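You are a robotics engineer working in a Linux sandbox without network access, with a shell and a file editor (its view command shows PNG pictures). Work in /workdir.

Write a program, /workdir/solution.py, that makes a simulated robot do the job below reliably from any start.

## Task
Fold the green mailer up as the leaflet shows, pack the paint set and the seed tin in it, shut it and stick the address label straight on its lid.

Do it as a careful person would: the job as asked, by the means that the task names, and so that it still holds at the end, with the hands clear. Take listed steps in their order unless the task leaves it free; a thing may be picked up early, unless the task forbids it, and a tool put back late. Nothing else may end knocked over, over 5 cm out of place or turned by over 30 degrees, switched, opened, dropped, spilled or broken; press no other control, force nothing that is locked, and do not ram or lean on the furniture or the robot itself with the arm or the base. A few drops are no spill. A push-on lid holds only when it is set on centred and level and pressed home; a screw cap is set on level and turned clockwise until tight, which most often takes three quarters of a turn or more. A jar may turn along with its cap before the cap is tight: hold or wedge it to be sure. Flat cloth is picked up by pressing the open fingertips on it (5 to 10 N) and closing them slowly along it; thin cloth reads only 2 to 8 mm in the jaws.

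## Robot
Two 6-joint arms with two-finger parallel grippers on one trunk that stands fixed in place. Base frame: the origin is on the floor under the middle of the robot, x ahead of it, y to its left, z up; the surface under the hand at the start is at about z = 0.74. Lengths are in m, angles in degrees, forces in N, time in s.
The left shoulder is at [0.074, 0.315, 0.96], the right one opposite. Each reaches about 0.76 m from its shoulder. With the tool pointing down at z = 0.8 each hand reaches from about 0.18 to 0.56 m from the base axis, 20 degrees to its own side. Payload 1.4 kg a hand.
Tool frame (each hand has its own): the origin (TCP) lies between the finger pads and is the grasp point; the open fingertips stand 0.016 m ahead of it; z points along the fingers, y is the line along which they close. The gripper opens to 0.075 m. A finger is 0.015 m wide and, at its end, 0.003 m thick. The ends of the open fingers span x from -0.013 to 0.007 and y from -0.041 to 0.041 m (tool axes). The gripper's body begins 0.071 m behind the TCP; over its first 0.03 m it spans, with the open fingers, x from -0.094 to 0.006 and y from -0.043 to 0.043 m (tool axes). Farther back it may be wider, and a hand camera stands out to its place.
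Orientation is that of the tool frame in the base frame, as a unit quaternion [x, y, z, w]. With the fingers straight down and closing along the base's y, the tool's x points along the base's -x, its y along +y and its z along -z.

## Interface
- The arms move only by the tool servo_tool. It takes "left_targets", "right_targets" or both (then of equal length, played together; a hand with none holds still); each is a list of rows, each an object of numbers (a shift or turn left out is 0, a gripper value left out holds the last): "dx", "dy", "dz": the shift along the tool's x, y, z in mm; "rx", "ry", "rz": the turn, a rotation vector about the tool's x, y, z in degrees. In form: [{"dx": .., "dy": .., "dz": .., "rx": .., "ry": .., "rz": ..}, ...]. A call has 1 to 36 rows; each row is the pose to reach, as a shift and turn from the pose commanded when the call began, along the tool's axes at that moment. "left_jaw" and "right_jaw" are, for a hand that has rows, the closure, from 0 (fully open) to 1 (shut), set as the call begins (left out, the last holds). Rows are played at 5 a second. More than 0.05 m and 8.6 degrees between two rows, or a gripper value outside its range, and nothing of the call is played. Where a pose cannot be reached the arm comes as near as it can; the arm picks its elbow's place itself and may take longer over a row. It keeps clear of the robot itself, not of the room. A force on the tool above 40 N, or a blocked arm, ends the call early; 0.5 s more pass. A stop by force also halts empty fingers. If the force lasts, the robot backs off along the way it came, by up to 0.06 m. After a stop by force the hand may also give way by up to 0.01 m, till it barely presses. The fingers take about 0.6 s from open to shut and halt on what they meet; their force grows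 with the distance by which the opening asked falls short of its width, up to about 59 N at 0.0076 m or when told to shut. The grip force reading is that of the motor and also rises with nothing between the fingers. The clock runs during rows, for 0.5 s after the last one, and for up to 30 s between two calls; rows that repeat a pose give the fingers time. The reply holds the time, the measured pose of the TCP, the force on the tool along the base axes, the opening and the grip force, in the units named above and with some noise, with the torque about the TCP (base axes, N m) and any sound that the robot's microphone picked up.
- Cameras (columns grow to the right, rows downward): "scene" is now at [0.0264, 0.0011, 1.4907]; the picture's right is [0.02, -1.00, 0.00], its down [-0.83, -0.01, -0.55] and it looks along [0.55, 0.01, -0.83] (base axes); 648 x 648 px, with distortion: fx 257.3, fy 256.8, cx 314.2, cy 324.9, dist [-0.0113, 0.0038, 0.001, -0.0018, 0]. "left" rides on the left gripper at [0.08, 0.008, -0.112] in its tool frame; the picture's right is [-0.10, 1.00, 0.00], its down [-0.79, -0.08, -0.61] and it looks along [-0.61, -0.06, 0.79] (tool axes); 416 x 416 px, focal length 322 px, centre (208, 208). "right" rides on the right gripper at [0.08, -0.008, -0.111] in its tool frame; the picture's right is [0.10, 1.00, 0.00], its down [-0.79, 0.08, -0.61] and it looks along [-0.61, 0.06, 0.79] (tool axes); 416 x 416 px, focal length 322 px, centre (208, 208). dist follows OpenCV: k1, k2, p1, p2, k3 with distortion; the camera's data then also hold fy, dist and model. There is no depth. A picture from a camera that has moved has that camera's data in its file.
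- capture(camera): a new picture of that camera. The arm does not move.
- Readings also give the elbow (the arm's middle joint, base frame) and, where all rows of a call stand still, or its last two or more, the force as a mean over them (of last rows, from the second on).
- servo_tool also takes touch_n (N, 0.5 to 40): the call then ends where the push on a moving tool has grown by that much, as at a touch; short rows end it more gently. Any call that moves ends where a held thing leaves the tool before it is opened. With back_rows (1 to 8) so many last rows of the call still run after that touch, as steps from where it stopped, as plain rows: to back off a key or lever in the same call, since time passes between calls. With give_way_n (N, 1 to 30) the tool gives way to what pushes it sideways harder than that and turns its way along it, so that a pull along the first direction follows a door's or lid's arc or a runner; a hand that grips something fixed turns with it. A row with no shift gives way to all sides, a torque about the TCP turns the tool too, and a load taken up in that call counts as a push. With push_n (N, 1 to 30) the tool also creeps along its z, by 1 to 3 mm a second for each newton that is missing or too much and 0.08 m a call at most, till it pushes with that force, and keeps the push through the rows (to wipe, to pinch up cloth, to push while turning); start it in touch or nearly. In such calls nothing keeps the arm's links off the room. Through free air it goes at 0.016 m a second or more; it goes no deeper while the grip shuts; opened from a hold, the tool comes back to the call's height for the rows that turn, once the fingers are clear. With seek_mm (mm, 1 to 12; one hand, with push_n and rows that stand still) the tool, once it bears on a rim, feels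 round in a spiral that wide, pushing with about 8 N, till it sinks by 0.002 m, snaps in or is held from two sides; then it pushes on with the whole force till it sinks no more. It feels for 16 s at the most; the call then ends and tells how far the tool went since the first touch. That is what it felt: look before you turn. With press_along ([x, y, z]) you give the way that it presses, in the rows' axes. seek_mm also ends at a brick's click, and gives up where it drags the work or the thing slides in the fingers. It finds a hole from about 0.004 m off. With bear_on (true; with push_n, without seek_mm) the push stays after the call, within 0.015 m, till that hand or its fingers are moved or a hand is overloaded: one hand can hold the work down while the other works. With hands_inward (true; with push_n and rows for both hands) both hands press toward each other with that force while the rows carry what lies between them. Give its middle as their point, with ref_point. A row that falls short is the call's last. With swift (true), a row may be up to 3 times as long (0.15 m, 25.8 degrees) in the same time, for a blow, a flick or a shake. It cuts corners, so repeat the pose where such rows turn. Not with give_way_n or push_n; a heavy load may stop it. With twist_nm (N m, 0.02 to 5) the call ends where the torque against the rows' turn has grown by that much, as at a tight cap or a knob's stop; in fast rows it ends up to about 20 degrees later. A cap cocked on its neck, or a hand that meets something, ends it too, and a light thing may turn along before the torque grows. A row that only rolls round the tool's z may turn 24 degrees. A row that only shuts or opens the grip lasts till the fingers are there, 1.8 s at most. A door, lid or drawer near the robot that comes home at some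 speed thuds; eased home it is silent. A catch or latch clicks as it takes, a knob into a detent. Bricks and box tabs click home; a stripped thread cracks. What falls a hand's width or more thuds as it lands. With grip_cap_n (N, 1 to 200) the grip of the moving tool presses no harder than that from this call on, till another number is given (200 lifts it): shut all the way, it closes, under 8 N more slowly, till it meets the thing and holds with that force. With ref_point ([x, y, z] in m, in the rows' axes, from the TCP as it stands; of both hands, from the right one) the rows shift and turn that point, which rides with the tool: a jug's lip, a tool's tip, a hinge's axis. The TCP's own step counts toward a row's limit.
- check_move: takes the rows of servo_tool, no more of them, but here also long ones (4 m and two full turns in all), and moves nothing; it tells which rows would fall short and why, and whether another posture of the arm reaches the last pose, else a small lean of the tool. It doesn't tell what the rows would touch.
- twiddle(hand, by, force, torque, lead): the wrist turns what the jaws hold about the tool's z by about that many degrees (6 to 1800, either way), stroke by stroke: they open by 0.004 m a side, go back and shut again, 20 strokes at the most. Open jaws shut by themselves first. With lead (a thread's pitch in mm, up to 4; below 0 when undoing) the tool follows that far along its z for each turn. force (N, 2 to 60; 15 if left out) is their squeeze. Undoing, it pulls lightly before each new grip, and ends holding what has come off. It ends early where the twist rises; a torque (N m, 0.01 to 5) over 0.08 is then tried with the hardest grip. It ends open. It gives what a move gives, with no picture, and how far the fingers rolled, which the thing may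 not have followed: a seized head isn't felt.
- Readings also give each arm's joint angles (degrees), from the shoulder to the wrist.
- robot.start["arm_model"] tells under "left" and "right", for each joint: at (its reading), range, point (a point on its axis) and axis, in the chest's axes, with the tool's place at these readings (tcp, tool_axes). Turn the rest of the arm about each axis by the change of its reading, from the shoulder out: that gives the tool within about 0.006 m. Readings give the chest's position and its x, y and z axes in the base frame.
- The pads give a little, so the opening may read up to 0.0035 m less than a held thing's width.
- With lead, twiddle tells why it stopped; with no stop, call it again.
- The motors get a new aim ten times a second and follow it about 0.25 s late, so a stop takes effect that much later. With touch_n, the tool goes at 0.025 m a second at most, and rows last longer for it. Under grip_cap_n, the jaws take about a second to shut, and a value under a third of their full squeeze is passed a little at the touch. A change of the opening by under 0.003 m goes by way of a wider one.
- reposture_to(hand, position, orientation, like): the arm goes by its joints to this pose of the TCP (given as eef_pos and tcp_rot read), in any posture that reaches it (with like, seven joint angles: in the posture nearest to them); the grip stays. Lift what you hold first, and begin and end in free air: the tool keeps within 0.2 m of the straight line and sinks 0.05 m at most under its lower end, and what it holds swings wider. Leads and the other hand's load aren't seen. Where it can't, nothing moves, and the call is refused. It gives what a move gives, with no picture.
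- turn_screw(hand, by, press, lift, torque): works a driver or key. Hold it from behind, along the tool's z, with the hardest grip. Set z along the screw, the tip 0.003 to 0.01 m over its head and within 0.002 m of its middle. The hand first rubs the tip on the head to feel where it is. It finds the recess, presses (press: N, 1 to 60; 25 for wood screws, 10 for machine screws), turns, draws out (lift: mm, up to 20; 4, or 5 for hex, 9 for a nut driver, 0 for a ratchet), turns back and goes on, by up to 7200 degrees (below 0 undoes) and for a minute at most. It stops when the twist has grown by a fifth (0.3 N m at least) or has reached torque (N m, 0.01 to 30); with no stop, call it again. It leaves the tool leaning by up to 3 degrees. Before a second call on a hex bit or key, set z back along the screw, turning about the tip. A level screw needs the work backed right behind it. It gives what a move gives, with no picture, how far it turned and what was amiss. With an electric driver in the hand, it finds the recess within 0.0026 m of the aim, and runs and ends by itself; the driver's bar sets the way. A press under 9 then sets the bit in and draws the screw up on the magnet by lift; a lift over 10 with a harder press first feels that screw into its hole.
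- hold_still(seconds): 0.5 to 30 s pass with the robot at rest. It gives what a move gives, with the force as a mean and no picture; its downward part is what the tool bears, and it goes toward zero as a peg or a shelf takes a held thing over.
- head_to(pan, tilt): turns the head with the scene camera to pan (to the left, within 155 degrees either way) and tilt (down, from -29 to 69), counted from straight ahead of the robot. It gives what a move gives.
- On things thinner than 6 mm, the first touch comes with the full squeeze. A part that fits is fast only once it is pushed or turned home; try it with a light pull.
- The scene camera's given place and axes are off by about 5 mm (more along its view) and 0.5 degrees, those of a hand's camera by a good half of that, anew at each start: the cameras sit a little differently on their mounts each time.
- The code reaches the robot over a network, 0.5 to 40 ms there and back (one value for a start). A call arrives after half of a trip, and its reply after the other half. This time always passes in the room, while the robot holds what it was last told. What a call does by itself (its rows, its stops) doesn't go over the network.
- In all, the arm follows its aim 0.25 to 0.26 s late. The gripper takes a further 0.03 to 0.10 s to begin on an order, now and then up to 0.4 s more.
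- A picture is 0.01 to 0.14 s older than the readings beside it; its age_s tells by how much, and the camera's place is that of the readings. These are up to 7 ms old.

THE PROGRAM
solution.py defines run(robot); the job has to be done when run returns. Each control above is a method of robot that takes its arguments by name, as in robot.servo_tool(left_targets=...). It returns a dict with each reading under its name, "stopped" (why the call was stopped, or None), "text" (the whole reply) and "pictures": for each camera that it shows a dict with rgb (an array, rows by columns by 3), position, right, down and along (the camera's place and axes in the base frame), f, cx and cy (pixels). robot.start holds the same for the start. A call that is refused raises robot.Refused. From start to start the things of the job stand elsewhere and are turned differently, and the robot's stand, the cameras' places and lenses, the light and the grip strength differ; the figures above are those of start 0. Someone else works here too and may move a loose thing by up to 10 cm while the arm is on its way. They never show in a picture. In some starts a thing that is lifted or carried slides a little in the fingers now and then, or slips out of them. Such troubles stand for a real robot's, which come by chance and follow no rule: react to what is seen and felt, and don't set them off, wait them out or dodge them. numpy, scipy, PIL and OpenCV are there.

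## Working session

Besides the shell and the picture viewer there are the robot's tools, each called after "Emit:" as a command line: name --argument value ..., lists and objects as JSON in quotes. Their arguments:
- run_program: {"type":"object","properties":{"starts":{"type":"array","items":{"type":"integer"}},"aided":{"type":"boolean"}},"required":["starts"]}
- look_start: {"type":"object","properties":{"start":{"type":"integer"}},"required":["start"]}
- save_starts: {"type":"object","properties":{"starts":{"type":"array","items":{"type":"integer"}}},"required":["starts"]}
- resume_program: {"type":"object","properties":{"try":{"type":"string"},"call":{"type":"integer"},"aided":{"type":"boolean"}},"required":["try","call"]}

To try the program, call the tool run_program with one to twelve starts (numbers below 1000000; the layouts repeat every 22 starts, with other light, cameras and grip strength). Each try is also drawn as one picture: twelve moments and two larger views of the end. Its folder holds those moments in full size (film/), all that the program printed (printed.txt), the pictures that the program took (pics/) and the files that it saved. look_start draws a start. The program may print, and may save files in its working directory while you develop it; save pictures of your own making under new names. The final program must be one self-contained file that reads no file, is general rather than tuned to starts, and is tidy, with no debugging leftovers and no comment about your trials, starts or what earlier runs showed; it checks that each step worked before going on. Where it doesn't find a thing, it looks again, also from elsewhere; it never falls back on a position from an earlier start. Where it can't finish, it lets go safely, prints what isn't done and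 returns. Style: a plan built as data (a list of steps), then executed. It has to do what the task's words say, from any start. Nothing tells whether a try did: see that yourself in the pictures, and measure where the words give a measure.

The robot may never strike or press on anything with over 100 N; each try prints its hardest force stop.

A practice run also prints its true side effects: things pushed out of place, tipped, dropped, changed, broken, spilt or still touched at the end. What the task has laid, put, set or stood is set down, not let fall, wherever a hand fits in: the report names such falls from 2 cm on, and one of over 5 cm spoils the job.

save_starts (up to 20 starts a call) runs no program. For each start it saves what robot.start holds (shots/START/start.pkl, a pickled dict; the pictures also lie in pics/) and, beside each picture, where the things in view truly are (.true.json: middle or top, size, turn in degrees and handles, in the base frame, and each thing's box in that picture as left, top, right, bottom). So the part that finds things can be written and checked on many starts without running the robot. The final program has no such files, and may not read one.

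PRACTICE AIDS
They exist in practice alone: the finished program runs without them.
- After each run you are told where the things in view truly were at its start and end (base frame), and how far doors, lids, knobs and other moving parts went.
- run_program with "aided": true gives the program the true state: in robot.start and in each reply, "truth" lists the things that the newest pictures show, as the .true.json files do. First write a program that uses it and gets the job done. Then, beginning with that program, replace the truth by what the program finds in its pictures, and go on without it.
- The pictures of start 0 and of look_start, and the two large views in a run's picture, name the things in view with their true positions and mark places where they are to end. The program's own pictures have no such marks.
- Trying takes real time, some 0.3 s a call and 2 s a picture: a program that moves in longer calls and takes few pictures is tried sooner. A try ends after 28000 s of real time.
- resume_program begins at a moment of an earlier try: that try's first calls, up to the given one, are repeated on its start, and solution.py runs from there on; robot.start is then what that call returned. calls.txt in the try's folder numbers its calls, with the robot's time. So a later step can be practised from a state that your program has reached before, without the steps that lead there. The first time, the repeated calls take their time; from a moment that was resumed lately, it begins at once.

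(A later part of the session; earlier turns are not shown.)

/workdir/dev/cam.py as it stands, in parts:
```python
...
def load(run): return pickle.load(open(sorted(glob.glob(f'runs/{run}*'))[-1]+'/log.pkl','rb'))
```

```bash
cd /workdir && cat src/b_sight.py; cat dev/wrap.py dev/common.py dev/build.py dev/fake.py dev/ed.py o.sh
```

```text
# ---------------------------------------------------------------------------------------- sight

def grown(mask, pixels):
    disc = cv2.getStructuringElement(cv2.MORPH_ELLIPSE, (2 * abs(pixels) + 1,) * 2)
    return (cv2.dilate if pixels > 0 else cv2.erode)(mask.astype(np.uint8), disc) > 0


def blurred(image, pixels):
    return cv2.GaussianBlur(image.astype(np.float32), (0, 0), pixels)


def sample(image, pixels, beyond=0):
    return map_coordinates(image, [pixels[..., 1], pixels[..., 0]], order=1, cval=beyond, output=float)


def given_pose(picture):
    pose = shift(picture['position'])
    pose[:3, :3] = Rotation.from_matrix(
        np.column_stack([picture['right'], picture['down'], picture['along']])).as_matrix()
    return pose


class View:
    """A picture, the best known pose of its camera, and which of its pixels show green card or an arm."""

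    def __init__(self, picture, pose, balls=()):
        self.lens, self.pose = picture, pose
        self.rgb = blurred(picture['rgb'], 0.7)
        self.shape = self.rgb.shape[:2]
        red, green, blue = np.moveaxis(self.rgb, -1, 0)
        total = red + green + blue + 40
        self.tint, self.light = green - red, green
        self.green = (self.tint > 0.055 * total) & (green - blue > 0.015 * total)
        near_arm = np.zeros(self.shape, np.uint8)
        for centres, radii in balls:
            depths = apply(inverse(pose), centres)[:, 2]
            for pixel, radius, depth in zip(self.project(centres), radii, depths):
                if depth > 0.04 and np.abs(pixel).max() < 2000:
                    cv2.circle(near_arm, tuple(map(int, pixel)), int((radius + 0.022) / depth * picture['f']), 1, -1)
        warm = red - blue > 0.06 * total
        self.hidden = grown(grown((near_arm > 0) & ~self.green & ~(warm & (red > 75)), -2), 4).astype(np.float32)
        self.body = blurred(grown(grown(self.green, 3), -3), 2)

    @cached_property
    def edges(self):
        """For eight directions, how clear an edge of the card (0 to 1) lies near each pixel."""
        slopes = [np.gradient(self.tint) / (np.abs(blurred(self.tint, 2)) + 25), np.gradient(1.3 * np.log(self.light + 20))]
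        maps = []
        for c, s in zip(*cos_sin(np.arange(8) * 22.5)):
            clear = np.max([np.abs(c * dx + s * dy) - np.abs(c * dy - s * dx) for dy, dx in slopes], 0)
            clear = np.clip(clear / 0.12 - 0.15, 0, 1) * grown(self.green, 2)
            maps.append(blurred(cv2.dilate(clear, np.ones((3, 3))), 1.2))
        return np.array(maps)

    @cached_property
    def votes(self):
        """For each pixel, 1 for card, -1 against it, 0 where an arm hides it."""
        return (2 * self.body - 1) * (1 - self.hidden)

    def project(self, points, pose=None):
        local = apply(inverse(self.pose if pose is None else pose), points)
        x, y = np.moveaxis(np.clip(local[..., :2] / np.maximum(local[..., 2:], 1e-3), -50, 50), -1, 0)
        if 'dist' in self.lens:
            k1, k2, p1, p2, k3 = self.lens['dist']
            r = np.minimum(x * x + y * y, 4)
            gain = 1 + r * (k1 + r * (k2 + r * k3))
            x, y = (x * gain + 2 * p1 * x * y + p2 * (r + 2 * x * x),
                    y * gain + 2 * p2 * x * y + p1 * (r + 2 * y * y))
        f = self.lens['f']
        return np.stack([f * x + self.lens['cx'], self.lens.get('fy', f) * y + self.lens['cy']], -1)


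def make_rims():
    """Points along all panels' outlines: the panel's number, the place and outward normal in its
    frame, and the panel across the crease there (-1 at a cut edge)."""
    names, flat, rows = list(PANELS), Mailer().frames(), []
    for number, (name, panel) in enumerate(PANELS.items()):
        kin = [n for n in names if n == panel.parent or PANELS[n].parent == name]
        for a, b in zip(panel.outline, np.roll(panel.outline, -1, 0)):
            count = int(np.linalg.norm(b - a) / (5 * MM))
            normal = np.cross(unit(b - a), (0, 0, 1))
            for point in a + np.outer((np.arange(count) + 0.5) / max(count, 1), b - a):
                beyond = apply(flat[name], point + normal * 0.5 * MM)
                across = [names.index(n) for n in kin if outside(n, apply(inverse(flat[n]), beyond)) < 0]
                x, y = abs(beyond[0]) / MM, beyond[1] / MM
                if not (x < 14 and y < -115) and not (x > 225 and 16 < abs(y) < 43):    # notch and tabs
                    rows.append((number, point, normal, across[0] if across else -1))
    return [np.array(column) for column in zip(*rows)]


RIM_PANEL, RIM_POINT, RIM_NORMAL, RIM_ACROSS = make_rims()
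SIDES = np.array([panel.sides for panel in PANELS.values()], np.float32)
CORNERS = np.array([np.vstack([panel.outline] + [panel.outline[-1]] * (8 - len(panel.outline))) for panel in PANELS.values()])


def placed(frames, panels, local):
    return np.einsum('nij,nj->ni', frames[panels, :3, :3], local) + frames[panels, :3, 3]


def visible_rims(view, frames, every=1):
    """The rims that should show in a view: panel, place in it, pixel, outward direction in the
    picture, and whether more of the mailer lies behind."""
    eye, into = view.pose[:3, 3], inverse(frames)
    eyes = apply(into, eye)
    facing = np.sign(eyes[:, 2])
    chosen = np.flatnonzero(((RIM_ACROSS < 0) | (facing[RIM_PANEL] != facing[RIM_ACROSS]))
                            & (np.arange(len(RIM_PANEL)) % every == 0))
    panels, normals = RIM_PANEL[chosen], RIM_NORMAL[chosen]
    local = RIM_POINT[chosen] + np.outer(facing[panels], (0, 0, CARD / 2 * MM))
    points, past = placed(frames, panels, local), placed(frames, panels, local + 3 * MM * normals)

    def crossings(ends):
        ways = into[:, :3, :3] @ (ends - eye).T
        share = -eyes[:, 2:] / (ways[:, 2] + 1e-12)
        beyond = (SIDES[..., :3] @ (eyes[..., None] + ways * share[:, None]).astype(np.float32) - SIDES[..., 3:]).max(1)
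        return share * ((beyond < 1.5 * MM) & (np.arange(len(frames))[:, None] != panels))

    share = crossings(points)
    covered, backed = ((share > 0) & (share < 1)).any(0), (crossings(past) > 0.98).any(0)
    slant = np.abs((unit(eye - points) * frames[panels, :3, 2]).sum(1))
    pixels, ahead, aside = view.project([points, placed(frames, panels, local + np.cross((0, 0, MM), normals)), past])
    outward = unit((ahead - pixels)[:, ::-1] * (1, -1))
    outward *= np.sign(((aside - pixels) * outward).sum(1))[:, None]
    keep = ~covered & (slant > 0.03) & (sample(view.hidden, pixels, 1) < 0.1) & ((points - eye) @ view.pose[:3, 2] > 0.03)
    return panels[keep], local[keep], pixels[keep], outward[keep], backed[keep]


def edge_strengths(view, pixels, outward, backed, reach):
    """How much the picture looks like a panel's rim, at offsets along each outward direction."""
    coarse = reach > 10
    offsets = np.arange(-reach - 2, reach + 2.1, 1.0 if coarse else 0.5)
    line = pixels[:, None] + offsets[:, None] * outward[:, None]
    step = outward[:, None] * (2 if coarse else 0.8)
    if coarse:
        aside = step[..., ::-1] * (1, -1)
        strength = (sample(view.body, line - step) - sample(view.body, line + step)
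                    - 1.5 * np.abs(sample(view.body, line - aside) - sample(view.body, line + aside)))
        strength *= ~backed[:, None]
    else:
        inner, outer = sample(view.tint, line - step), sample(view.tint, line + step)
        strength = np.minimum((inner - outer) / (np.abs(inner) + 25), 1)
        inner, outer = sample(view.light, line - step), sample(view.light, line + step)
        shade = 1.5 * np.abs(inner - outer) / (np.maximum(inner, outer) + 20)
        green = view.green.astype(np.float32)
        strength = np.maximum(strength, np.minimum(shade, 0.5) * backed[:, None] * sample(green, line + 2 * step))
        strength *= sample(green, line - 2 * step)
    return offsets, np.maximum(strength, 0) * (sample(view.hidden, line + 2 * step, 1) < 0.1)


def find_rims(view, frames, reach):
    """Rims found within `reach` pixels of where they should be: panel, place, pixel found, direction."""
    panels, local, pixels, outward, backed = visible_rims(view, frames)
    offsets, strength = edge_strengths(view, pixels, outward, backed, reach)
    best = offsets[(strength * np.exp(-0.5 * (offsets / reach) ** 2)).argmax(1)]
    peak = strength ** 2 * (np.abs(offsets - best[:, None]) <= 1.5)
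    offset = (peak * offsets).sum(1) / (peak.sum(1) + 1e-9)
    found = peak.max(1) > 0.15 ** 2
    return panels[found], local[found], (pixels + offset[:, None] * outward)[found], outward[found]


def fit_rims(views, model, spread, reaches, start=None):
    """Finds the numbers for which model(numbers) = (camera poses, mailer) best matches the views.
    Gives them and how many rim points of each view agree."""
    spread = np.asarray(spread, float)
    numbers = np.zeros(len(spread)) if start is None else np.array(start, float)

    def state(values):
        poses, mailer = model(values)
        return poses, mailer.stack()

    def misses(values):
        poses, frames = state(values)
        return [((view.project(placed(frames, panels, local), pose) - pixels) * outward).sum(1)
                for view, pose, (panels, local, pixels, outward) in zip(views, poses, rims)]

    for reach in reaches:
        poses, frames = state(numbers)
        for view, pose in zip(views, poses):
            view.pose = pose
        rims = [find_rims(view, frames, reach) for view in views]
        miss = np.concatenate(misses(numbers))
        slope = np.array([np.concatenate(misses(numbers + nudge)) - miss for nudge in np.diag(spread / 1000)]).T * 1000
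        change, noise = np.zeros(len(spread)), max(reach / 5, 0.6)
        for tolerance in noise * np.array([6, 3, 2, 1, 1, 1]):
            weight = 0.15 / noise ** 2 / (1 + ((miss + slope @ change) / tolerance) ** 2)
            change = -np.linalg.solve((slope.T * weight) @ slope + np.eye(len(spread)),
                                      (slope.T * weight) @ miss + numbers / spread)
        numbers = numbers + change * spread
    for view, pose in zip(views, state(numbers)[0]):
        view.pose = pose
    return numbers, np.array([(np.abs(miss) < 2).sum() for miss in misses(numbers)])


def likeness(views, mailer, edges=True):
    """How well the mailer's outline and rims match the views, in cm of rim or cm2 of card."""
    frames, total = mailer.stack(), 0
    for view in views:
        filled = np.zeros(view.shape, np.uint8)
        for corners in np.round(view.project(apply(frames, CORNERS)) * 8).astype(np.int32):
            cv2.fillConvexPoly(filled, corners, 1, shift=3)
        pixel = np.linalg.norm(view.pose[:3, 3] - frames[0, :3, 3]) / view.lens['f'] * 100
        total += cv2.mean(view.votes, filled)[0] * cv2.countNonZero(filled) * pixel ** 2
        if edges:
            _, _, pixels, outward, _ = visible_rims(view, frames, 2)
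            direction = np.round(np.degrees(np.arctan2(outward[:, 1], outward[:, 0])) / 22.5).astype(int) % 8
            columns, rows = np.round(pixels).astype(int).T
            total += (view.edges[direction, rows, columns] - 0.35).sum()
    return total


def fit_mailer(views, expected, creases):
    """The mailer's place and the angles of these creases as the views show them."""
    keys, given = ['x', 'y', 'yaw', *creases], [view.pose for view in views]

    def slid(mailer):
        best = likeness(views, mailer, False)
        for step in (32, 16, 8, 4, 2):
            last = None
            while last is not mailer:
                last = mailer
                for key, size in (('x', 1), ('x', -1), ('y', 1), ('y', -1), ('yaw', 0.4), ('yaw', -0.4)):
                    tried = mailer.changed({key: mailer[key] + size * step})
                    if (score := likeness(views, tried, False)) > best + 0.5:
                        best, mailer = score, tried
        return mailer

    def swung(mailer, name):
        def score(angle):
            return likeness(views, mailer.changed({name: angle})) - 0.02 * abs(angle - expected[name])

        angle = max([mailer[name], *range(0, 181 if 'inner' in name else 121, 8)], key=score)
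        return mailer.changed({name: max(angle + np.arange(-4, 5, 2), key=score)})

    def refined(mailer):
        def model(numbers):
            errors = numbers[len(keys):].reshape(-1, 2, 3)
            return ([pose @ rigid(move * MM, rotation) for pose, (move, rotation) in zip(given, errors)],
                    mailer.changed({key: mailer[key] + n for key, n in zip(keys, numbers)}))

        spread = [20, 20, 10] + [10] * len(creases)
        for view in views:
            spread += [0.2] * 3 + [0.02] * 3 if view.joints is None else [2] * 3 + [0.5] * 3
        return model(fit_rims(views, model, spread, (6, 4, 3, 2))[0])[1]

    mailer = expected
    for _ in range(3):
        before, mailer = mailer, slid(mailer)
        for name in creases:
            mailer = swung(mailer, name)
        mailer = refined(mailer)
        if max(abs(mailer[key] - before[key]) for key in keys) < 6:
            break
    return mailer


class Map:
    """A view laid flat on a level plane, in cells of 2 mm: rows along x, columns along y."""

    CELL, CORNER, SHAPE = 2 * MM, np.array([0.1, -0.75]), (480, 780)

    def __init__(self, view, height):
        self.xy = np.moveaxis(np.indices(self.SHAPE), 0, -1) * self.CELL + self.CORNER
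        self.pixels = view.project(np.dstack([self.xy, np.full(self.SHAPE, height)])).astype(np.float32)

    def of(self, image):
        return cv2.remap(image.astype(np.float32), self.pixels, None, cv2.INTER_LINEAR)


def find_blank(view):
    """The flat mailer's place, and the share of its outline that is green."""
    green = cv2.resize(Map(view, TABLE).of(view.green), None, fx=0.5, fy=0.5, interpolation=cv2.INTER_AREA)
    cell, half, best = 2 * Map.CELL, 80, (-1, None)
    green = cv2.copyMakeBorder(green, *[half] * 4, cv2.BORDER_CONSTANT)
    for yaw in range(-180, 180, 3):
        stencil = np.zeros((2 * half + 1,) * 2, np.float32)
        for name, frame in Mailer(yaw=yaw).frames().items():
            corners = apply(frame, PANELS[name].outline)[:, 1::-1] / cell + half
            cv2.fillConvexPoly(stencil, np.round(corners * 8).astype(np.int32), 1, shift=3)
        _, share, _, (column, row) = cv2.minMaxLoc(cv2.matchTemplate(green, stencil / stencil.sum(), cv2.TM_CCORR))
        if share > best[0]:
            x, y = (Map.CORNER + np.array([row, column]) * cell) / MM
            best = share, Mailer(x=x, y=y, yaw=yaw)
    return best[::-1]

# ===== development wrapper =====
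import pickle, sys, traceback, base64, zlib, time
np.set_printoptions(suppress=True, linewidth=200, precision=1)
SH={'front wall':'F','back wall':'B','lid':'lid','tuck flap':'tuck'}
for s_ in HANDS:
    for n_,k_ in (('front ear','fe'),('back ear','be'),('outer wall','o'),('wall top','t'),('inner wall','i'),('lid wing','w')): SH[s_+' '+n_]=s_[0].upper()+k_
class Spy:
    def __init__(s, r): s.r=r; s.start=r.start; s.Refused=r.Refused; s.n=0; s.truth={}; s.pics=[]; s.t=0; s.fresh=[]; s.note(r.start)
    def note(s, o):
        s.t=o.get('t',s.t)
        if o.get('truth') is not None:
            s.fresh=[t['name'] for t in o['truth']]
            for t in o['truth']: s.truth[t['name']]=t
    def __getattr__(s, k):
        def f(**kw):
            s.n+=1; o=getattr(s.r,k)(**kw); s.note(o)
            for line in o['text'].splitlines():
                if any(w in line for w in ('click','thud','sound','heard','crack')): print('   sound',s.t,line[:100])
            return o
        return f
def true_mailer(cell):
    T=cell.robot.truth; m=Mailer(cell.mailer or {})
    for n in SH:
        if 'green mailer '+n in cell.robot.fresh: m[n]=T['green mailer '+n]['now']
    if 'green mailer' in cell.robot.fresh:
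        t=T['green mailer']; d=getattr(cell,'gauge',(0,0,0)); m.update(x=t['centre'][0]*1000+d[0],y=t['centre'][1]*1000+d[1],yaw=t['yaw']+d[2],tilt=t['tilt'])
    return m
LAST=Mailer()
def brief(m):
    c=[n for n in ('x','y','yaw','tilt',*SH) if abs(m[n]-LAST[n])>1.9];LAST.update({n:m[n] for n in c})
    return ' '.join(f"{SH.get(n,n)}={m[n]:.0f}" for n in c)
def show(cell, tag='', *hands):
    s=f"{cell.robot.t:.0f} #{cell.robot.n} {tag} "; I=inverse(cell.mailer.pose)
    for h in hands:
        s+=f"{h[0]}{np.round(apply(I@cell.pose(h),TIP)/MM).astype(int).tolist()} e{np.round(I[:3,:3]@(apply(cell.pose(h),TIP)-apply(cell.aimed(h),TIP))/MM).astype(int).tolist()} F{np.round(I[:3,:3]@cell.push(h),1).tolist()} w{cell.grip(h):.0f} "
    print((s+(brief(true_mailer(cell)) if cell.robot.truth else '')).replace(', ',','))
_look=Cell.look
def look_(s,c):
    v=_look(s,c); s.robot.pics.append(dict(n=s.robot.n,cam=c,picture=v.lens,pose=v.pose,balls=[s.arms[h].balls(s.joints(h),s.grip(h)) for h in HANDS],mailer=dict(s.mailer or {}),true=dict(true_mailer(s)),truth=dict(s.robot.truth),fresh=s.robot.fresh,tool={h:s.pose(h) for h in HANDS})); return v
Cell.look=look_
def plain(v):
    if isinstance(v,Mailer): return ('@M',{k:float(x) for k,x in v.items()})
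    if isinstance(v,Block): return ('@B',plain(v.pose),plain(v.size))
    if isinstance(v,Arm): return ('@A','left' if v.foot[1,3]>0 else 'right',plain(v.error))
    if isinstance(v,np.ndarray): return ('@N',v.tolist())
    if isinstance(v,np.generic): return v.item()
    if isinstance(v,dict): return {k:plain(x) for k,x in v.items()}
    if isinstance(v,(list,tuple)): return [plain(x) for x in v]
    return v
def rich(v):
    if isinstance(v,tuple):
        if v[0]=='@M': return Mailer(v[1])
        if v[0]=='@B': return Block(rich(v[1]),rich(v[2]))
        if v[0]=='@N': return np.array(v[1])
        a=Arm(v[1]); a.error=rich(v[2]); return a
    if isinstance(v,dict): return {k:rich(x) for k,x in v.items()}
    if isinstance(v,list): return [rich(x) for x in v]
    return v
def mark(cell,name):
    open(f'mark_{name}.txt','w').write(repr((cell.robot.n,plain({k:v for k,v in cell.__dict__.items() if k not in('robot','reply')}))))
    show(cell,'== '+str(name))
def run(robot):
    spy=Spy(robot); out=sys.stdout; sys.stdout=open('out.txt','w',buffering=1)
    try:
        if MARK:
            cell=Cell.__new__(Cell); cell.__dict__.update(rich(MARK[1])); cell.__dict__.setdefault("clicks",0); cell.robot=spy; cell.reply=robot.start; spy.n=MARK[0]
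            if 'left_eef_pos' not in robot.start: cell.wait(0.5)
        else: cell=Cell(spy)
        main(cell)
    except Exception: print([(f.name,f.lineno) for f in traceback.extract_tb(sys.exc_info()[2])][1:], repr(sys.exc_info()[1])[:400])
    sys.stdout.close(); sys.stdout=out
    pickle.dump(spy.pics,open('views.pkl','wb'))
def peek(cell,tag,*hands,cams=('scene',),keep=False):
    for c in cams:
        cell.look(c)
        if cell.robot.truth: cell.seen=true_mailer(cell)
        if keep and cell.robot.truth: cell.mailer=cell.seen
    show(cell,tag,*hands)
def att(cell,pose):
    R=inverse(cell.mailer.pose)[:3,:3]@pose[:3,:3];z=-R[:,2]
    return f"[lean{np.degrees(np.arccos(min(1,z[2]))):.0f}@{np.degrees(np.arctan2(z[1],z[0])):.0f} cam@{np.degrees(np.arctan2(R[1,0],R[0,0])):.0f}]"
def told(cell,tag,plan):
    ways,hold,c=plan;A=[att(cell,w.pose) for w in ways]
    print(tag,f'strain {c:.2f} hold',att(cell,hold.pose),(apply(inverse(cell.mailer.pose)@hold.pose,TIP)/MM).round()[:2],'push',*[a for i,a in enumerate(A) if i==0 or a!=A[i-1]]);return ways,hold
def terms(cell,hand,way,mailer,others):
    arm,o=cell.arms[hand],cell.arms[OTHER[hand]];q=arm.joints(way.pose);led=q+arm.lead(q,way.force)
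    s=np.minimum(q-arm.LOW,arm.HIGH-q);c,r=arm.balls(np.nan_to_num(q),0);add=np.r_[np.repeat([0.1,0.016,0.011,0.005],2),np.zeros(len(r)-8)]
    G={'table':c[:,2]-TABLE+add-r,**{k:b.distance(c)-r for k,b in cell.blocks.items()},**{SH.get(n,n):mailer.distance(c,[p for p in PANELS if p!=n])+add-r for n in PANELS}}
    k=min(G,key=lambda k:G[k].min())
    ap=min([min(cell.apart({hand:q,OTHER[hand]:o.joints(w.pose)},dict(left=0,right=0)),cell.apart({hand:led,OTHER[hand]:o.joints(w.pose)+o.lead(o.joints(w.pose),w.force)},dict(left=0,right=0))) for w in others]+[1])
    return f"{att(cell,way.pose)} J{s.argmin()+1}:{s.min():.0f} {k}#{G[k].argmin()}:{G[k].min()/MM:.0f} ap{ap/MM:.0f} sag{np.linalg.norm((arm.read_pose(led)-arm.read_pose(q))[:3,3])/MM:.0f}"
_pp=plan_pair
def plan_pair(cell,hand,touches,*a,**k):
    ways,hold,c=_pp(cell,hand,touches,*a,**k)
    C=[strain(cell,hand,w.pose[None],w.force,[t.mailer],[hold])[0] for w,t in zip(ways,touches)]
    for i in sorted(np.argsort(C)[-2:]):
        if C[i]>0.6: print(f'   way{i} {C[i]:.1f}',terms(cell,hand,ways[i],touches[i].mailer,[hold]))
    C=[strain(cell,OTHER[hand],hold.pose[None],hold.force,[t.mailer],ways)[0] for t in touches[:k.get('held')]];i=np.argmax(C)
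    if C[i]>0.6: print(f'   hold{i} {C[i]:.1f}',terms(cell,OTHER[hand],hold,touches[i].mailer,ways))
    told(cell,sys._getframe(2).f_code.co_name,(ways,hold,c))
    return ways,hold,c
def told(cell,tag,plan):
    ways,hold,c=plan;A=[att(cell,ways[i].pose) for i in np.linspace(0,len(ways)-1,4).astype(int)]
    print(tag,f'strain {c:.2f} hold',att(cell,hold.pose),(apply(inverse(cell.mailer.pose)@hold.pose,TIP)/MM).round()[:2],'push',*[a for i,a in enumerate(A) if i==0 or a!=A[i-1]]);return ways,hold
def upright(cell,hand,point):
    d=point[:2]-cell.arms[hand].foot[:2,3]
    return shift(point)@turn('z',np.degrees(np.arctan2(d[1],d[0])))@DOWN@turn('y',-np.clip((np.linalg.norm(d)-0.36)*150,8,40))@shift(0,0,-0.016)
def drag(cell,goal,spots={'left':(-125,20),'right':(125,20)}):
    goal=cell.mailer.changed(goal)
    P={h:upright(cell,h,cell.mailer.at(*spots[h],CARD)[:3,3]) for h in HANDS};F=np.array([0,0,-5.])
    G={h:upright(cell,h,goal.at(*spots[h],CARD)[:3,3]) for h in HANDS};D={h:F+2.8*unit(apply(G[h],TIP)-apply(P[h],TIP)) for h in HANDS}
    for h in HANDS: cell.travel(h,above(P[h],20),0)
    cell.move({h:[P[h],Way(P[h],F),Way(P[h],D[h]),Way(G[h],D[h])] for h in HANDS},speed=0.04)
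    cell.move({h:[cell.pose(h),above(cell.pose(h),30)] for h in HANDS})
    cell.mailer=goal
QUIET=[]
def probe(cell,tag,hand):
    if not any(tag.startswith(q) for q in QUIET): peek(cell,tag,hand,cams=[hand])
def do(cell,name,f,*a):
    f(cell,*a);k=len(cell.robot.pics);V=watch(cell);T={}
    cell.mailer=m=fit_mailer(V,cell.mailer,[n for n in STEP_TO if 'top' not in n])
    for p in cell.robot.pics[k:]:
        p['watch']=name
        T.update({n:v for n,v in p['true'].items() if n in('x','y','yaw') and 'green mailer' in p['fresh'] or 'green mailer '+n in p['fresh']})
    if not T: cell.mailer=Mailer(p['mailer'])
    mark(cell,name);print('     misfit',*[f'{SH.get(n,n)}{m[n]-T[n]:+.0f}' for n in T if abs(m[n]-T[n])>4])
import sys,glob
# build.py experiment [run mark]
src=''.join(open(f).read() for f in sorted(glob.glob('/workdir/src/*.py')))
mark='None'
if len(sys.argv)>2:
    d=glob.glob(f'/workdir/runs/{sys.argv[2]}*')[0];mark=open(f'{d}/mark_{sys.argv[3]}.txt').read();print(d.split('/')[-1],'call',mark[1:mark.index(',')])
open('/workdir/solution.py','w').write(src+open('/workdir/dev/wrap.py').read()+f'\nnan=np.nan\nMARK={mark}\n'+open('/workdir/dev/common.py').read()+open(f'/workdir/dev/{sys.argv[1]}.py').read())
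compile(open('/workdir/solution.py').read(),'s','exec')
"""Dry run of solution.py on a robot that follows perfectly."""
import sys,os,pickle,numpy as np,time
sys.path.insert(0,'/workdir');os.chdir('/workdir/tmp')
import solution as S
class Fake:
    class Refused(Exception): pass
    def __init__(s):
        s.start=pickle.load(open('/workdir/shots/16/start.pkl','rb'));s.t=0;s.start.pop('truth',None)
        st=S.rich(S.MARK[1]);s.P=st['command'];s.w={h:st['opening'][h]/1000 for h in S.HANDS};s.start.update(s.rep())
    def rep(s):
        o=dict(t=s.t,text='',stopped=None)
        for h in S.HANDS: o.update({h+'_eef_pos':s.P[h][:3,3],h+'_tcp_rot':S.Rotation.from_matrix(s.P[h][:3,:3]).as_quat(),h+'_grip_width':s.w[h]})
        return o
    def check_move(s,**k): return dict(text='')
    def hold_still(s,seconds): s.t+=seconds;return s.rep()
    def head_to(s,**k): return s.rep()
    def capture(s,camera): return dict(text='',pictures=s.start['pictures'])
    def servo_tool(s,**k):
        for h in S.HANDS:
            if h+'_targets' in k:
                r=list(k[h+'_targets'][-1].values());s.P[h]=s.P[h]@S.rigid(np.array(r[:3])/1000,r[3:]);n=len(k[h+'_targets'])
            if h+'_jaw' in k: s.w[h]=0.075*(1-k[h+'_jaw'])
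        s.t+=n*0.2+0.5;return s.rep()
t=time.time();S.run(Fake());print(open('out.txt').read(),'cpu',round(time.time()-t))
def sub(f,a,b):
    import glob
    f=glob.glob(f'/workdir/src/{f}_*.py')[0] if len(f)==1 else '/workdir/'+f
    s=open(f).read();assert a in s,(f,a);open(f,'w').write(s.replace(a,b))
def put(f,name,text):
    """replace the top-level def"""
    import glob,re
    f=glob.glob(f'/workdir/src/{f}_*.py')[0] if len(f)==1 else '/workdir/'+f
    s=open(f).read();m=re.search(r'^def '+name+r'\(.*?(?=^\n\n\S|\Z)',s,re.S|re.M)
    text=text.strip('\n')+'\n'
    s=s[:m.start()]+text+s[m.end():] if m else s+'\n\n'+text
    open(f,'w').write(s)
cat $(ls -d /workdir/runs/* | tail -1)/out.txt
```

```bash
cd /workdir && for f in f1 f4 f5 f6 f7 f8 vis last mont; do echo "## $f"; cat dev/$f.py; done; ls runs | tail -5; ls runs/042*; 
```

```text
## f1
def main(cell):
    survey(cell)
    t=cell.robot.truth['green mailer'];m=cell.mailer
    cell.gauge=(m['x']-t['centre'][0]*1000,m['y']-t['centre'][1]*1000,0.3)
    cell.blocks['feeder']=Block(shift(0.503,-0.296,0.777)@turn('z',-100),(0.12,0.118,0.076))
    cell.blocks['label']=Block(shift(0.459,-0.288,0.812)@turn('z',-100),(0.06,0.08,0.01))
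    cell.blocks['leaflet']=Block(shift(0.83,0.07,0.89),(0.1,0.48,0.3))
    cell.blocks['board']=Block(shift(0.456,0.405,0.754)@turn('z',6),(0.13,0.18,0.028))
    for h in HANDS: calibrate(cell,h)
    mark(cell,'cal')
## f4
def main(cell):
    drag(cell,cell.mailer.changed(dict(x=420,yaw=-90)));peek(cell,'dragged',keep=True)
    m=cell.mailer;W='left lid wing';FW='front wall';BW='back wall'
    a=m.changed({W:45,'rear':6,FW:6,BW:3,'lid':1})
    up=arc(a,{'rear':72,FW:72,BW:8,'lid':4},'lid',(-62,187,0),1)
    down=arc(up[-1].mailer,{'rear':12,FW:12,BW:0,'lid':0},'lid',(-62,187,0),0)
    entry=[Touch(m,None,(-155,187,20)),Touch(m,None,(-150,187,0),1),Touch(m.changed({W:45}),None,(-105,187,0),1)]
    back=arc(m.changed({W:45,BW:22,'lid':2,FW:37}),{BW:100,'lid':5},'lid',(-62,187,0),(1.5,1.1))
    back+=arc(back[-1].mailer,{BW:54,'lid':0},'lid',(-62,187,0),(1.1,0),(-62,187,15))
    back+=[Touch(back[-1].mailer,'lid',(-150,187,15))]
    touches=entry+up+down
    ways,hold=told(cell,'rear',plan_pair(cell,'left',touches,[(0,-73),(-30,-73),(30,-73)],12))
    press(cell,'right',hold);cell.travel('left',ways[0].pose,0)
    go(cell,'left',ways[1:],5)
    ways,hold=told(cell,'back',plan_pair(cell,'left',back,[(20,0),(50,0),(20,-20),(50,-20)],12))
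    unpress(cell,'right',40);cell.mailer=down[-1].mailer.changed({FW:37});peek(cell,'free')
    press(cell,'right',hold,40);peek(cell,'held')
    go(cell,'left',ways,8);peek(cell,'end',keep=True)
    mark(cell,'backed')
    m=cell.mailer
    t=[Touch(m,None,(-40,-125,22))]+arc(m,{FW:70},FW,(-40,-110,0),(0,3),(-40,-105,0))[:-1]+arc(m.changed({FW:70}),{FW:158},FW,(-40,-105,0),3)
    n=len(t);t+=arc(t[-1].mailer,{FW:90},FW,(-40,-105,0),(3,0),(-40,-105,8))+[Touch(m.changed({FW:90}),FW,(-40,-140,15))]
    ways,hold=told(cell,'front',plan_pair(cell,'left',t,[(50,30),(30,30),(70,30)],12))
    unpress(cell,'right');press(cell,'right',hold);cell.travel('left',ways[0].pose,0)
    go(cell,'left',ways[1:n],3,['left']);settle(cell,'left',6);peek(cell,'settled',*HANDS,cams=['left'])
    go(cell,'left',ways[n:],3,['left']);peek(cell,'end',cams=['left'],keep=True)
    unpress(cell,'right');cell.park();peek(cell,'end',keep=True)
    mark(cell,'fronted')
## f5
W='left lid wing';FW='front wall';BW='back wall'
def stroke(cell,tag,hand,t,n,spots,N=12,cams=None,wait=0,most=6,every=4):
    cams=cams or [hand]
    ways,hold=told(cell,tag,plan_pair(cell,hand,t,spots,N))
    press(cell,OTHER[hand],hold);cell.travel(hand,ways[0].pose,0)
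    go(cell,hand,ways[1:n],every,cams);settle(cell,hand,most);peek(cell,'settled',*HANDS,cams=cams)
    if wait: cell.wait(wait);peek(cell,'waited',hand,cams=cams)
    go(cell,hand,ways[n:],9,cams);peek(cell,'end',cams=cams,keep=True)
    unpress(cell,OTHER[hand])
def main(cell):
    unpress(cell,'right');cell.mailer[BW]=45
    m=cell.mailer;x=-25
    t=[Touch(m,None,(x,-128,12))]+arc(m,{FW:70},FW,(x,-110,0),(0,3),(x,-105,0))[:-1]+arc(m.changed({FW:70}),{FW:158},FW,(x,-105,0),3)
    n=len(t);t+=arc(t[-1].mailer,{FW:90},FW,(x,-105,0),(3,0),(x,-105,8))+[Touch(m.changed({FW:90}),FW,(x,-140,15))]
    stroke(cell,'front','left',t,n,[(20,35),(30,35)],14)
    mark(cell,'fronted')
    m=cell.mailer
    t=[Touch(m,'lid',(-150,187,15)),Touch(m,'lid',(-62,187,15))]+arc(m,{BW:100,'lid':5},'lid',(-62,187,0),(0,1.1))[:-1]+arc(m.changed({BW:100,'lid':5}),{BW:145},'lid',(-62,187,0),1.1,(-20,160,0))
    n=len(t);t+=arc(t[-1].mailer,{BW:80,'lid':0},'lid',(-20,160,0),(1,0),(-62,187,10))+[Touch(m.changed({BW:80}),'lid',(-150,187,15))]
    stroke(cell,'back','left',t,n,[(185,0),(170,0)],14,cams=['left','scene'])
    cell.park();peek(cell,'end',keep=True)
    mark(cell,'walls')
## f6
def main(cell):
    m=cell.mailer;x=-25
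    t=[Touch(m,FW,(x,-105,15))]+arc(m,{FW:134},FW,(x,-105,0),(0,3))
    ways,hold=told(cell,'front',plan_pair(cell,'left',t,[(20,35),(30,35)],14))
    press(cell,'right',hold);cell.travel('left',ways[0].pose,0)
    for T in (0.5,10,30,60):
        cell.move({'left':ways[1:]});peek(cell,'in','left',cams=['left'])
        for k in range(max(1,int(T//30))): cell.wait(min(T,30))
        peek(cell,f'{T}s','left',cams=['left'])
        cell.move({'left':ways[::-1]});peek(cell,'out',cams=['left'],keep=True)
        if cell.mailer[FW]>88: break
    cell.wait(30);peek(cell,'30s',cams=['left'],keep=True)
    mark(cell,'crept')
    m=cell.mailer;E='left front ear';S=(-130,-78,0)
    t=[Touch(m,E,(-130,-78,15))]+arc(m,{E:160},E,S,1.4);n=len(t)
    t+=arc(t[-1].mailer,{E:80},E,S,0,(-130,-78,6))+[Touch(m.changed({E:80}),E,(-130,-135,10))]
    unpress(cell,'right')
    stroke(cell,'ear','left',t,n,[(20,20),(40,20),(30,0)],14,every=3,most=3)
    mark(cell,'ear')
## f7
QUIET=['a']
def main(cell):
    do(cell,'near',drag,dict(x=338,yaw=-90))
    do(cell,'wing',prise_wing,'left')
    do(cell,'out',drag,dict(x=418,yaw=-90))
    do(cell,'rear',crease_front,'left')
    do(cell,'back1',raise_back,'left')
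    do(cell,'front',stand_front,'left')
    do(cell,'back2',stand_back,'left')
    for h in HANDS:
        for w in (BACK,FRONT): do(cell,h[0]+w[0],fold_ear,h,w)
## f8
def main(cell):
    hand='left';x, mailer = -30, cell.mailer
    up = arc(mailer, {FRONT: 136}, FRONT, (x, -110, 0), (0.5, 4.5))
    more=[Touch(mailer.changed({FRONT:a}),FRONT,(x,-110,0),n) for a,n in ((140,7),(143,12))]
    ways, hold, worst = plan_pair(cell, hand, [Touch(mailer, FRONT, (x, -112, 10))] + up+more, [(20, 35), (35, 30)])
    press(cell, 'right', hold);cell.travel(hand, ways[0].pose, 0)
    for n,w in ((-1,0),(-1,0),(-1,25),(None,0),(None,0),(None,25),(None,30)):
        cell.move({hand:ways[1:n]});peek(cell,f'in {n} {w}',hand,cams=[hand])
        if w: cell.wait(w)
        cell.move({hand:[Way(v.pose,v.force*0.5) for v in ways[-3::-1]]});peek(cell,'out',cams=[hand])
    cell.wait(30);peek(cell,'later',cams=[hand])
## vis
import sys,glob,pickle,time
exec(''.join(open(f).read() for f in sorted(glob.glob('/workdir/src/*.py')))+open('/workdir/dev/wrap.py').read())
def groups(run):
    P=pickle.load(open(glob.glob(f'/workdir/runs/{run}*')[0]+'/views.pkl','rb'));G={}
    for p in P:
        if 'watch' in p: G.setdefault(p['watch'],[]).append(p)
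    return G
def mk(p):
    v=View(p['picture'],p['pose'],p['balls']);v.joints=None if p['cam']=='scene' else 1;return v
def truth(g):
    T={}
    for p in g:
        T.update({n:p['true'][n] for n in SH if 'green mailer '+n in p['fresh']})
        if 'green mailer' in p['fresh']: T.update({n:p['true'][n] for n in ('x','y','yaw')})
    return T
def draw(v,m,S=520):
    c=v.project(m.at(0,40,30)[:3,3]);w=200 if v.joints is None else 416
    x,y=(c-w/2).astype(int) if v.joints is None else (0,0)
    im=cv2.resize(v.lens['rgb'][y:y+w,x:x+w,::-1],(S,S),interpolation=cv2.INTER_CUBIC)
    for p in visible_rims(v,m.stack())[2]: cv2.circle(im,tuple(((p-(x,y)+.5)*S/w).astype(int).tolist()),1,(0,0,255),-1)
    return im
if __name__=='__main__':
  for run in sys.argv[1:]:
    for name,g in groups(run).items():
        t=time.time();V=[mk(p) for p in g];e=Mailer(g[0]['mailer']);m=fit_mailer(V,e,[n for n in STEP_TO if 'top' not in n]);T=truth(g)
        print(run,name,f'{time.time()-t:.0f}s',' '.join(f"{SH.get(n,n)}={m[n]:.0f}"+(f"({m[n]-T[n]:+.0f})" if n in T else '') for n in ['x','y','yaw',*SH] if (abs(m[n]-T[n])>2.5 if n in T else abs(m[n])>2.5)))
## last
import sys,glob,os
# last.py slice cols size [crop] : montage of the newest run's pictures
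run=sorted(glob.glob('runs/*'))[-1];f=sorted(glob.glob(run+'/pics/*.png'),key=lambda p:int(os.path.basename(p).split('_')[0]))
f=eval('f['+sys.argv[1]+']')
os.system("python3 dev/mont.py %s '%s' %s"%(run[5:8],','.join(os.path.basename(x)[:-4] for x in f),' '.join(sys.argv[2:])))
## mont
import sys,cv2,numpy as np,glob,os
# usage: mont.py run pattern [cols] [size] ; scene pictures are cropped to the table
run=sorted(glob.glob(f'runs/{sys.argv[1]}*'))[-1]
fs=sorted(sum([glob.glob(f'{run}/pics/{p}.png') for p in sys.argv[2].split(',')],[]))
cols=int(sys.argv[3]) if len(sys.argv)>3 else 3
S=int(sys.argv[4]) if len(sys.argv)>4 else 416
crop=[int(v) for v in sys.argv[5].split(',')] if len(sys.argv)>5 else None
ims=[]
for f in fs:
    im=cv2.imread(f)
    if 'scene' in f and crop: im=im[crop[1]:crop[1]+crop[2],crop[0]:crop[0]+crop[2]]
    im=cv2.resize(im,(S,S),interpolation=cv2.INTER_CUBIC)
    im=(255*(im/255.)**0.75).astype(np.uint8)
    cv2.putText(im,os.path.basename(f)[:-4],(3,14),0,0.5,(0,0,255),1)
    ims.append(im)
while len(ims)%cols: ims.append(np.zeros_like(ims[0]))
cv2.imwrite('tmp/a.png',np.vstack([np.hstack(ims[i:i+cols]) for i in range(0,len(ims),cols)]))
040_start16
041_start16
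042_start16
043_start16
044_start16
calls.txt
film
film.png
mark_pl.txt
mark_pr.txt
mark_raised.txt
out.txt
pics
printed.txt
solution.py
views.pkl
```

View /workdir/runs/042_start16/film.png

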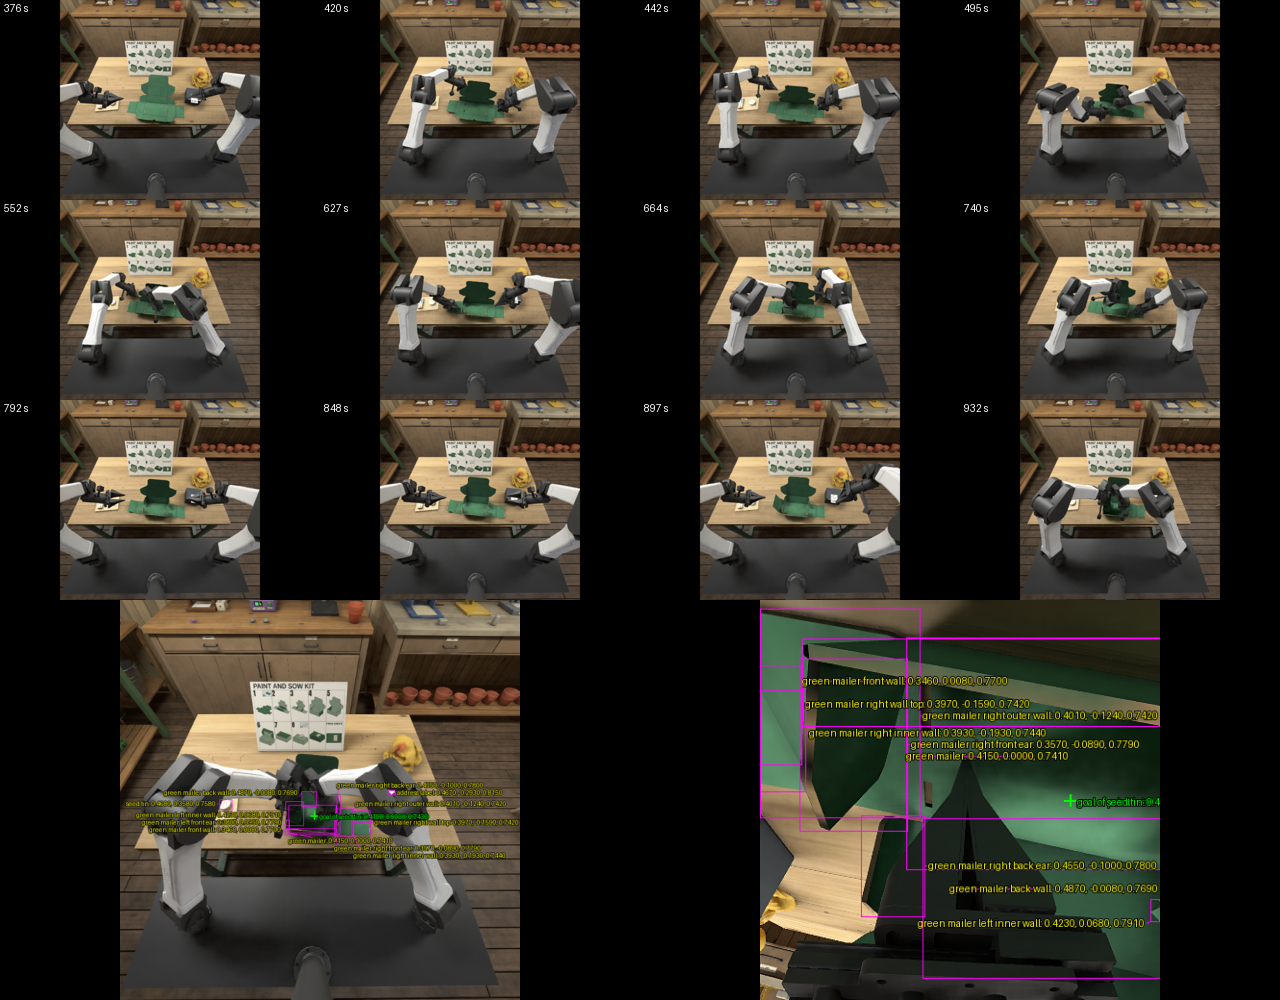

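```bash
cd /workdir && cat runs/044*/out.txt; cat runs/041*/out.txt | cut -c1-200 | head -120; python3 -c "
import json,glob
for f in sorted(glob.glob('shots/16/pics/*scene.true.json')):
    for t in json.load(open(f)): print(json.dumps(t)[:420])
"
```

```text
   hold7 0.8 [lean20@-30 cam@17] J6:55 F#10:14 ap34 sag88
run strain 1.42 hold [lean20@-30 cam@17] [35. 30.] push [lean40@-144 cam@-47] [lean50@-135 cam@-45] [lean60@-129 cam@-34]
549 #373 in -1 0 l[-34,-19,38] e[-4,0,-3] F[0.1,4.0,-5.1] w0 x=407 y=10 yaw=-97 F=140 B=75 lid=15 tuck=4 Lfe=-11 Lw=23 Rfe=-11
553 #376 out F=77 Lfe=-1 Rfe=-1
557 #379 in -1 0 l[-34,-19,37] e[-4,1,-4] F[-0.3,3.4,-4.5] w0 F=141 Lfe=-12 Rfe=-12
561 #382 out F=80 Lfe=-1 Rfe=-1
565 #385 in -1 25 l[-34,-19,37] e[-4,1,-4] F[-0.2,3.6,-4.7] w0 F=141 Lfe=-12 Rfe=-12
595 #389 out F=84 Lfe=-1 Lbe=-4 Rfe=-1
599 #392 in None 0 l[-36,-15,34] e[-6,2,-5] F[-0.2,6.6,-9.2] w0 F=144 Lfe=-16 Lbe=-1 Rfe=-20
604 #395 out F=85 Lfe=-3 Lbe=-4 Rfe=-6
608 #398 in None 0 l[-37,-14,34] e[-7,3,-5] F[-0.2,6.2,-8.7] w0 x=409 F=144 Lfe=-17 Lbe=-1 Rfe=-21
613 #401 out F=85 Lfe=-4 Lbe=-4 Rfe=-7
618 #404 in None 25 l[-36,-14,34] e[-6,4,-5] F[-0.4,6.1,-8.9] w0 F=144 Lfe=-16 Lbe=-1 Rfe=-20
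648 #408 out yaw=-99 F=86 Lfe=-6 Lbe=-4 Rfe=-9
652 #411 in None 30 l[-37,-13,34] e[-6,5,-5] F[-1.0,5.5,-8.4] w0 F=144 Lfe=-17 Lbe=-1 Rfe=-21
687 #415 out x=411 F=86 Lfe=-7 Lbe=-4 Rfe=-10
718 #417 later 
   way2 1.6 [lean80@-169 cam@-72] J5:9 Lw#14:1 ap243 sag1
   way3 1.1 [lean80@180 cam@-84] J5:3 Lw#9:12 ap228 sag2
stand_back strain 1.96 hold [lean40@0 cam@-0] [175.   0.] push [lean60@-167 cam@-60] [lean50@-180 cam@-80] [lean60@-167 cam@-76]
407 #250 f l[-45,167,56] e[0,-1,-1] F[-0.1,-0.4,-0.3] w0 x=405 y=9 yaw=-96 F=33 B=46 Lw=27
409 #253 f l[-44,155,73] e[1,1,1] F[-0.7,-1.7,-1.9] w0 
415 #256 f l[-45,131,92] e[0,1,-2] F[-1.4,-3.7,-0.6] w0 B=56
418 #259 f l[-41,105,112] e[4,-6,4] F[-0.5,-1.5,0.2] w0 tilt=3 B=70
420 #262 f l[-43,83,115] e[2,-2,-2] F[-0.5,-1.2,0.3] w0 B=81
422 #265 f l[-45,56,118] e[0,-3,-3] F[-0.0,-1.3,0.2] w0 B=94 lid=3
423 #268 f l[-46,32,116] e[-1,0,-2] F[0.1,-1.5,0.1] w0 tilt=0 B=104
424 #271 f l[-47,7,106] e[-2,-1,-4] F[0.1,-1.7,-0.3] w0 B=117
425 #274 f l[-48,-15,93] e[-3,-1,-4] F[0.4,-1.5,-0.9] w0 B=129
426 #277 f l[-47,-31,78] e[-2,2,-2] F[0.8,-1.2,-1.4] w0 B=45 lid=11
427 #280 f l[-47,-36,70] e[-2,3,-1] F[1.5,-0.9,-2.9] w0 lid=14 Rbe=-4
428 #283 f l[-48,-40,61] e[-3,3,-1] F[1.8,-0.4,-3.7] w0 lid=20 Rbe=-8
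429 #286 f l[-47,-43,51] e[-2,3,-1] F[0.9,-0.7,-4.0] w0 lid=28 Lbe=-10 Rbe=-10
430 #289 f l[-48,-44,42] e[-3,3,-2] F[1.0,-0.2,-4.6] w0 B=142 lid=38 Lbe=0 Lw=24 Rbe=-12
456 #304 == back2 B=80 lid=16 Lbe=-3 Rbe=-1
     misfit tuck+4
   hold0 1.1 [lean30@-22 cam@19] J6:54 lid#14:10 ap44 sag103
stand_front strain 1.48 hold [lean30@-22 cam@19] [35. 30.] push [lean40@-162 cam@175] [lean60@-167 cam@131] [lean60@-154 cam@126] [lean60@180 cam@131]
486 #317 f l[-24,-109,19] e[1,1,2] F[0.2,1.0,-0.6] w0 B=76 tuck=4
487 #320 f l[-26,-106,27] e[-1,-3,-2] F[-0.1,0.5,0.1] w0 F=39
488 #323 f l[-25,-108,32] e[0,-9,-5] F[0.1,2.0,0.1] w0 F=42
490 #326 f l[-24,-94,46] e[1,-6,1] F[1.8,3.8,-1.9] w0 F=58
490 #329 f l[-24,-73,54] e[1,3,3] F[0.2,3.1,0.2] w0 F=78
491 #332 f l[-25,-62,55] e[0,2,2] F[0.1,3.5,-0.5] w0 F=88
493 #335 f l[-26,-52,53] e[-1,2,-1] F[-0.9,2.8,-0.2] w0 F=100
494 #338 f l[-26,-44,51] e[-1,0,-1] F[0.5,3.3,-1.5] w0 F=109 Lbe=-1
495 #341 f l[-28,-33,46] e[-3,1,-3] F[-0.0,2.8,-2.1] w0 F=124
496 #344 f l[-28,-25,42] e[-3,0,-1] F[1.3,3.6,-3.7] w0 F=134
497 #347 f l[-23,-22,36] e[2,-4,0] F[0.6,4.9,-5.6] w0 F=139 Lfe=-8 Rfe=-8
525 #362 == front x=407 F=74 tuck=0 Lfe=-1 Lbe=-4 Rfe=-1
     misfit tuck+4
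fold_ear strain 0.55 hold [lean20@-120 cam@-88] [ 30. -18.] push [lean50@-180 cam@-80] [lean60@-167 cam@-76] [lean60@-141 cam@-48] [lean60@-154 cam@-62]
553 #371 f l[-131,81,10] e[0,-1,-1] F[-0.3,-0.7,0.3] w0 lid=13 tuck=4 Lbe=-1
555 #374 f l[-130,67,14] e[1,-5,1] F[-0.2,-0.3,0.2] w0 Lbe=2
556 #377 f l[-132,58,17] e[1,3,-1] F[-0.6,-1.6,0.6] w0 Lbe=13
557 #380 f l[-127,41,21] e[1,0,0] F[0.6,-1.5,0.4] w0 Lbe=35
558 #383 f l[-117,28,23] e[3,-2,0] F[0.8,-0.6,0.2] w0 Lbe=56
560 #386 f l[-106,21,23] e[1,0,-1] F[0.7,-0.3,0.5] w0 Lbe=74
561 #389 f l[-91,19,24] e[0,1,-1] F[0.7,-0.6,-0.0] w0 Lbe=92
563 #392 f l[-76,21,24] e[0,1,0] F[0.5,0.1,0.1] w0 Lbe=112
564 #395 f l[-64,27,22] e[0,0,0] F[0.4,0.2,0.0] w0 B=74 Lbe=131
565 #398 f l[-56,37,20] e[-1,1,-1] F[0.5,0.4,-0.1] w0 B=71 lid=15 Lbe=151
581 #409 == lb lid=13 tuck=0 Lbe=77 Lo=-2
     misfit tuck+4
fold_ear strain 0.12 hold [lean10@-0 cam@-0] [45.  0.] push [lean40@-144 cam@-7] [lean40@-162 cam@-22] [lean40@180 cam@-19]
632 #450 == lf F=68 Lfe=75
     misfit
fold_ear strain 0.57 hold [lean20@180 cam@164] [-45.   0.] push [lean20@60 cam@-88] [lean50@-30 cam@-87] [lean50@-60 cam@-117]
702 #491 == rb Rbe=79
     misfit
fold_ear strain 0.31 hold [lean10@-180 cam@-165] [-45.   0.] push [lean40@-0 cam@-143]
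753 #532 == rf B=66 Rfe=78
     misfit
"time_s"
"things"
```

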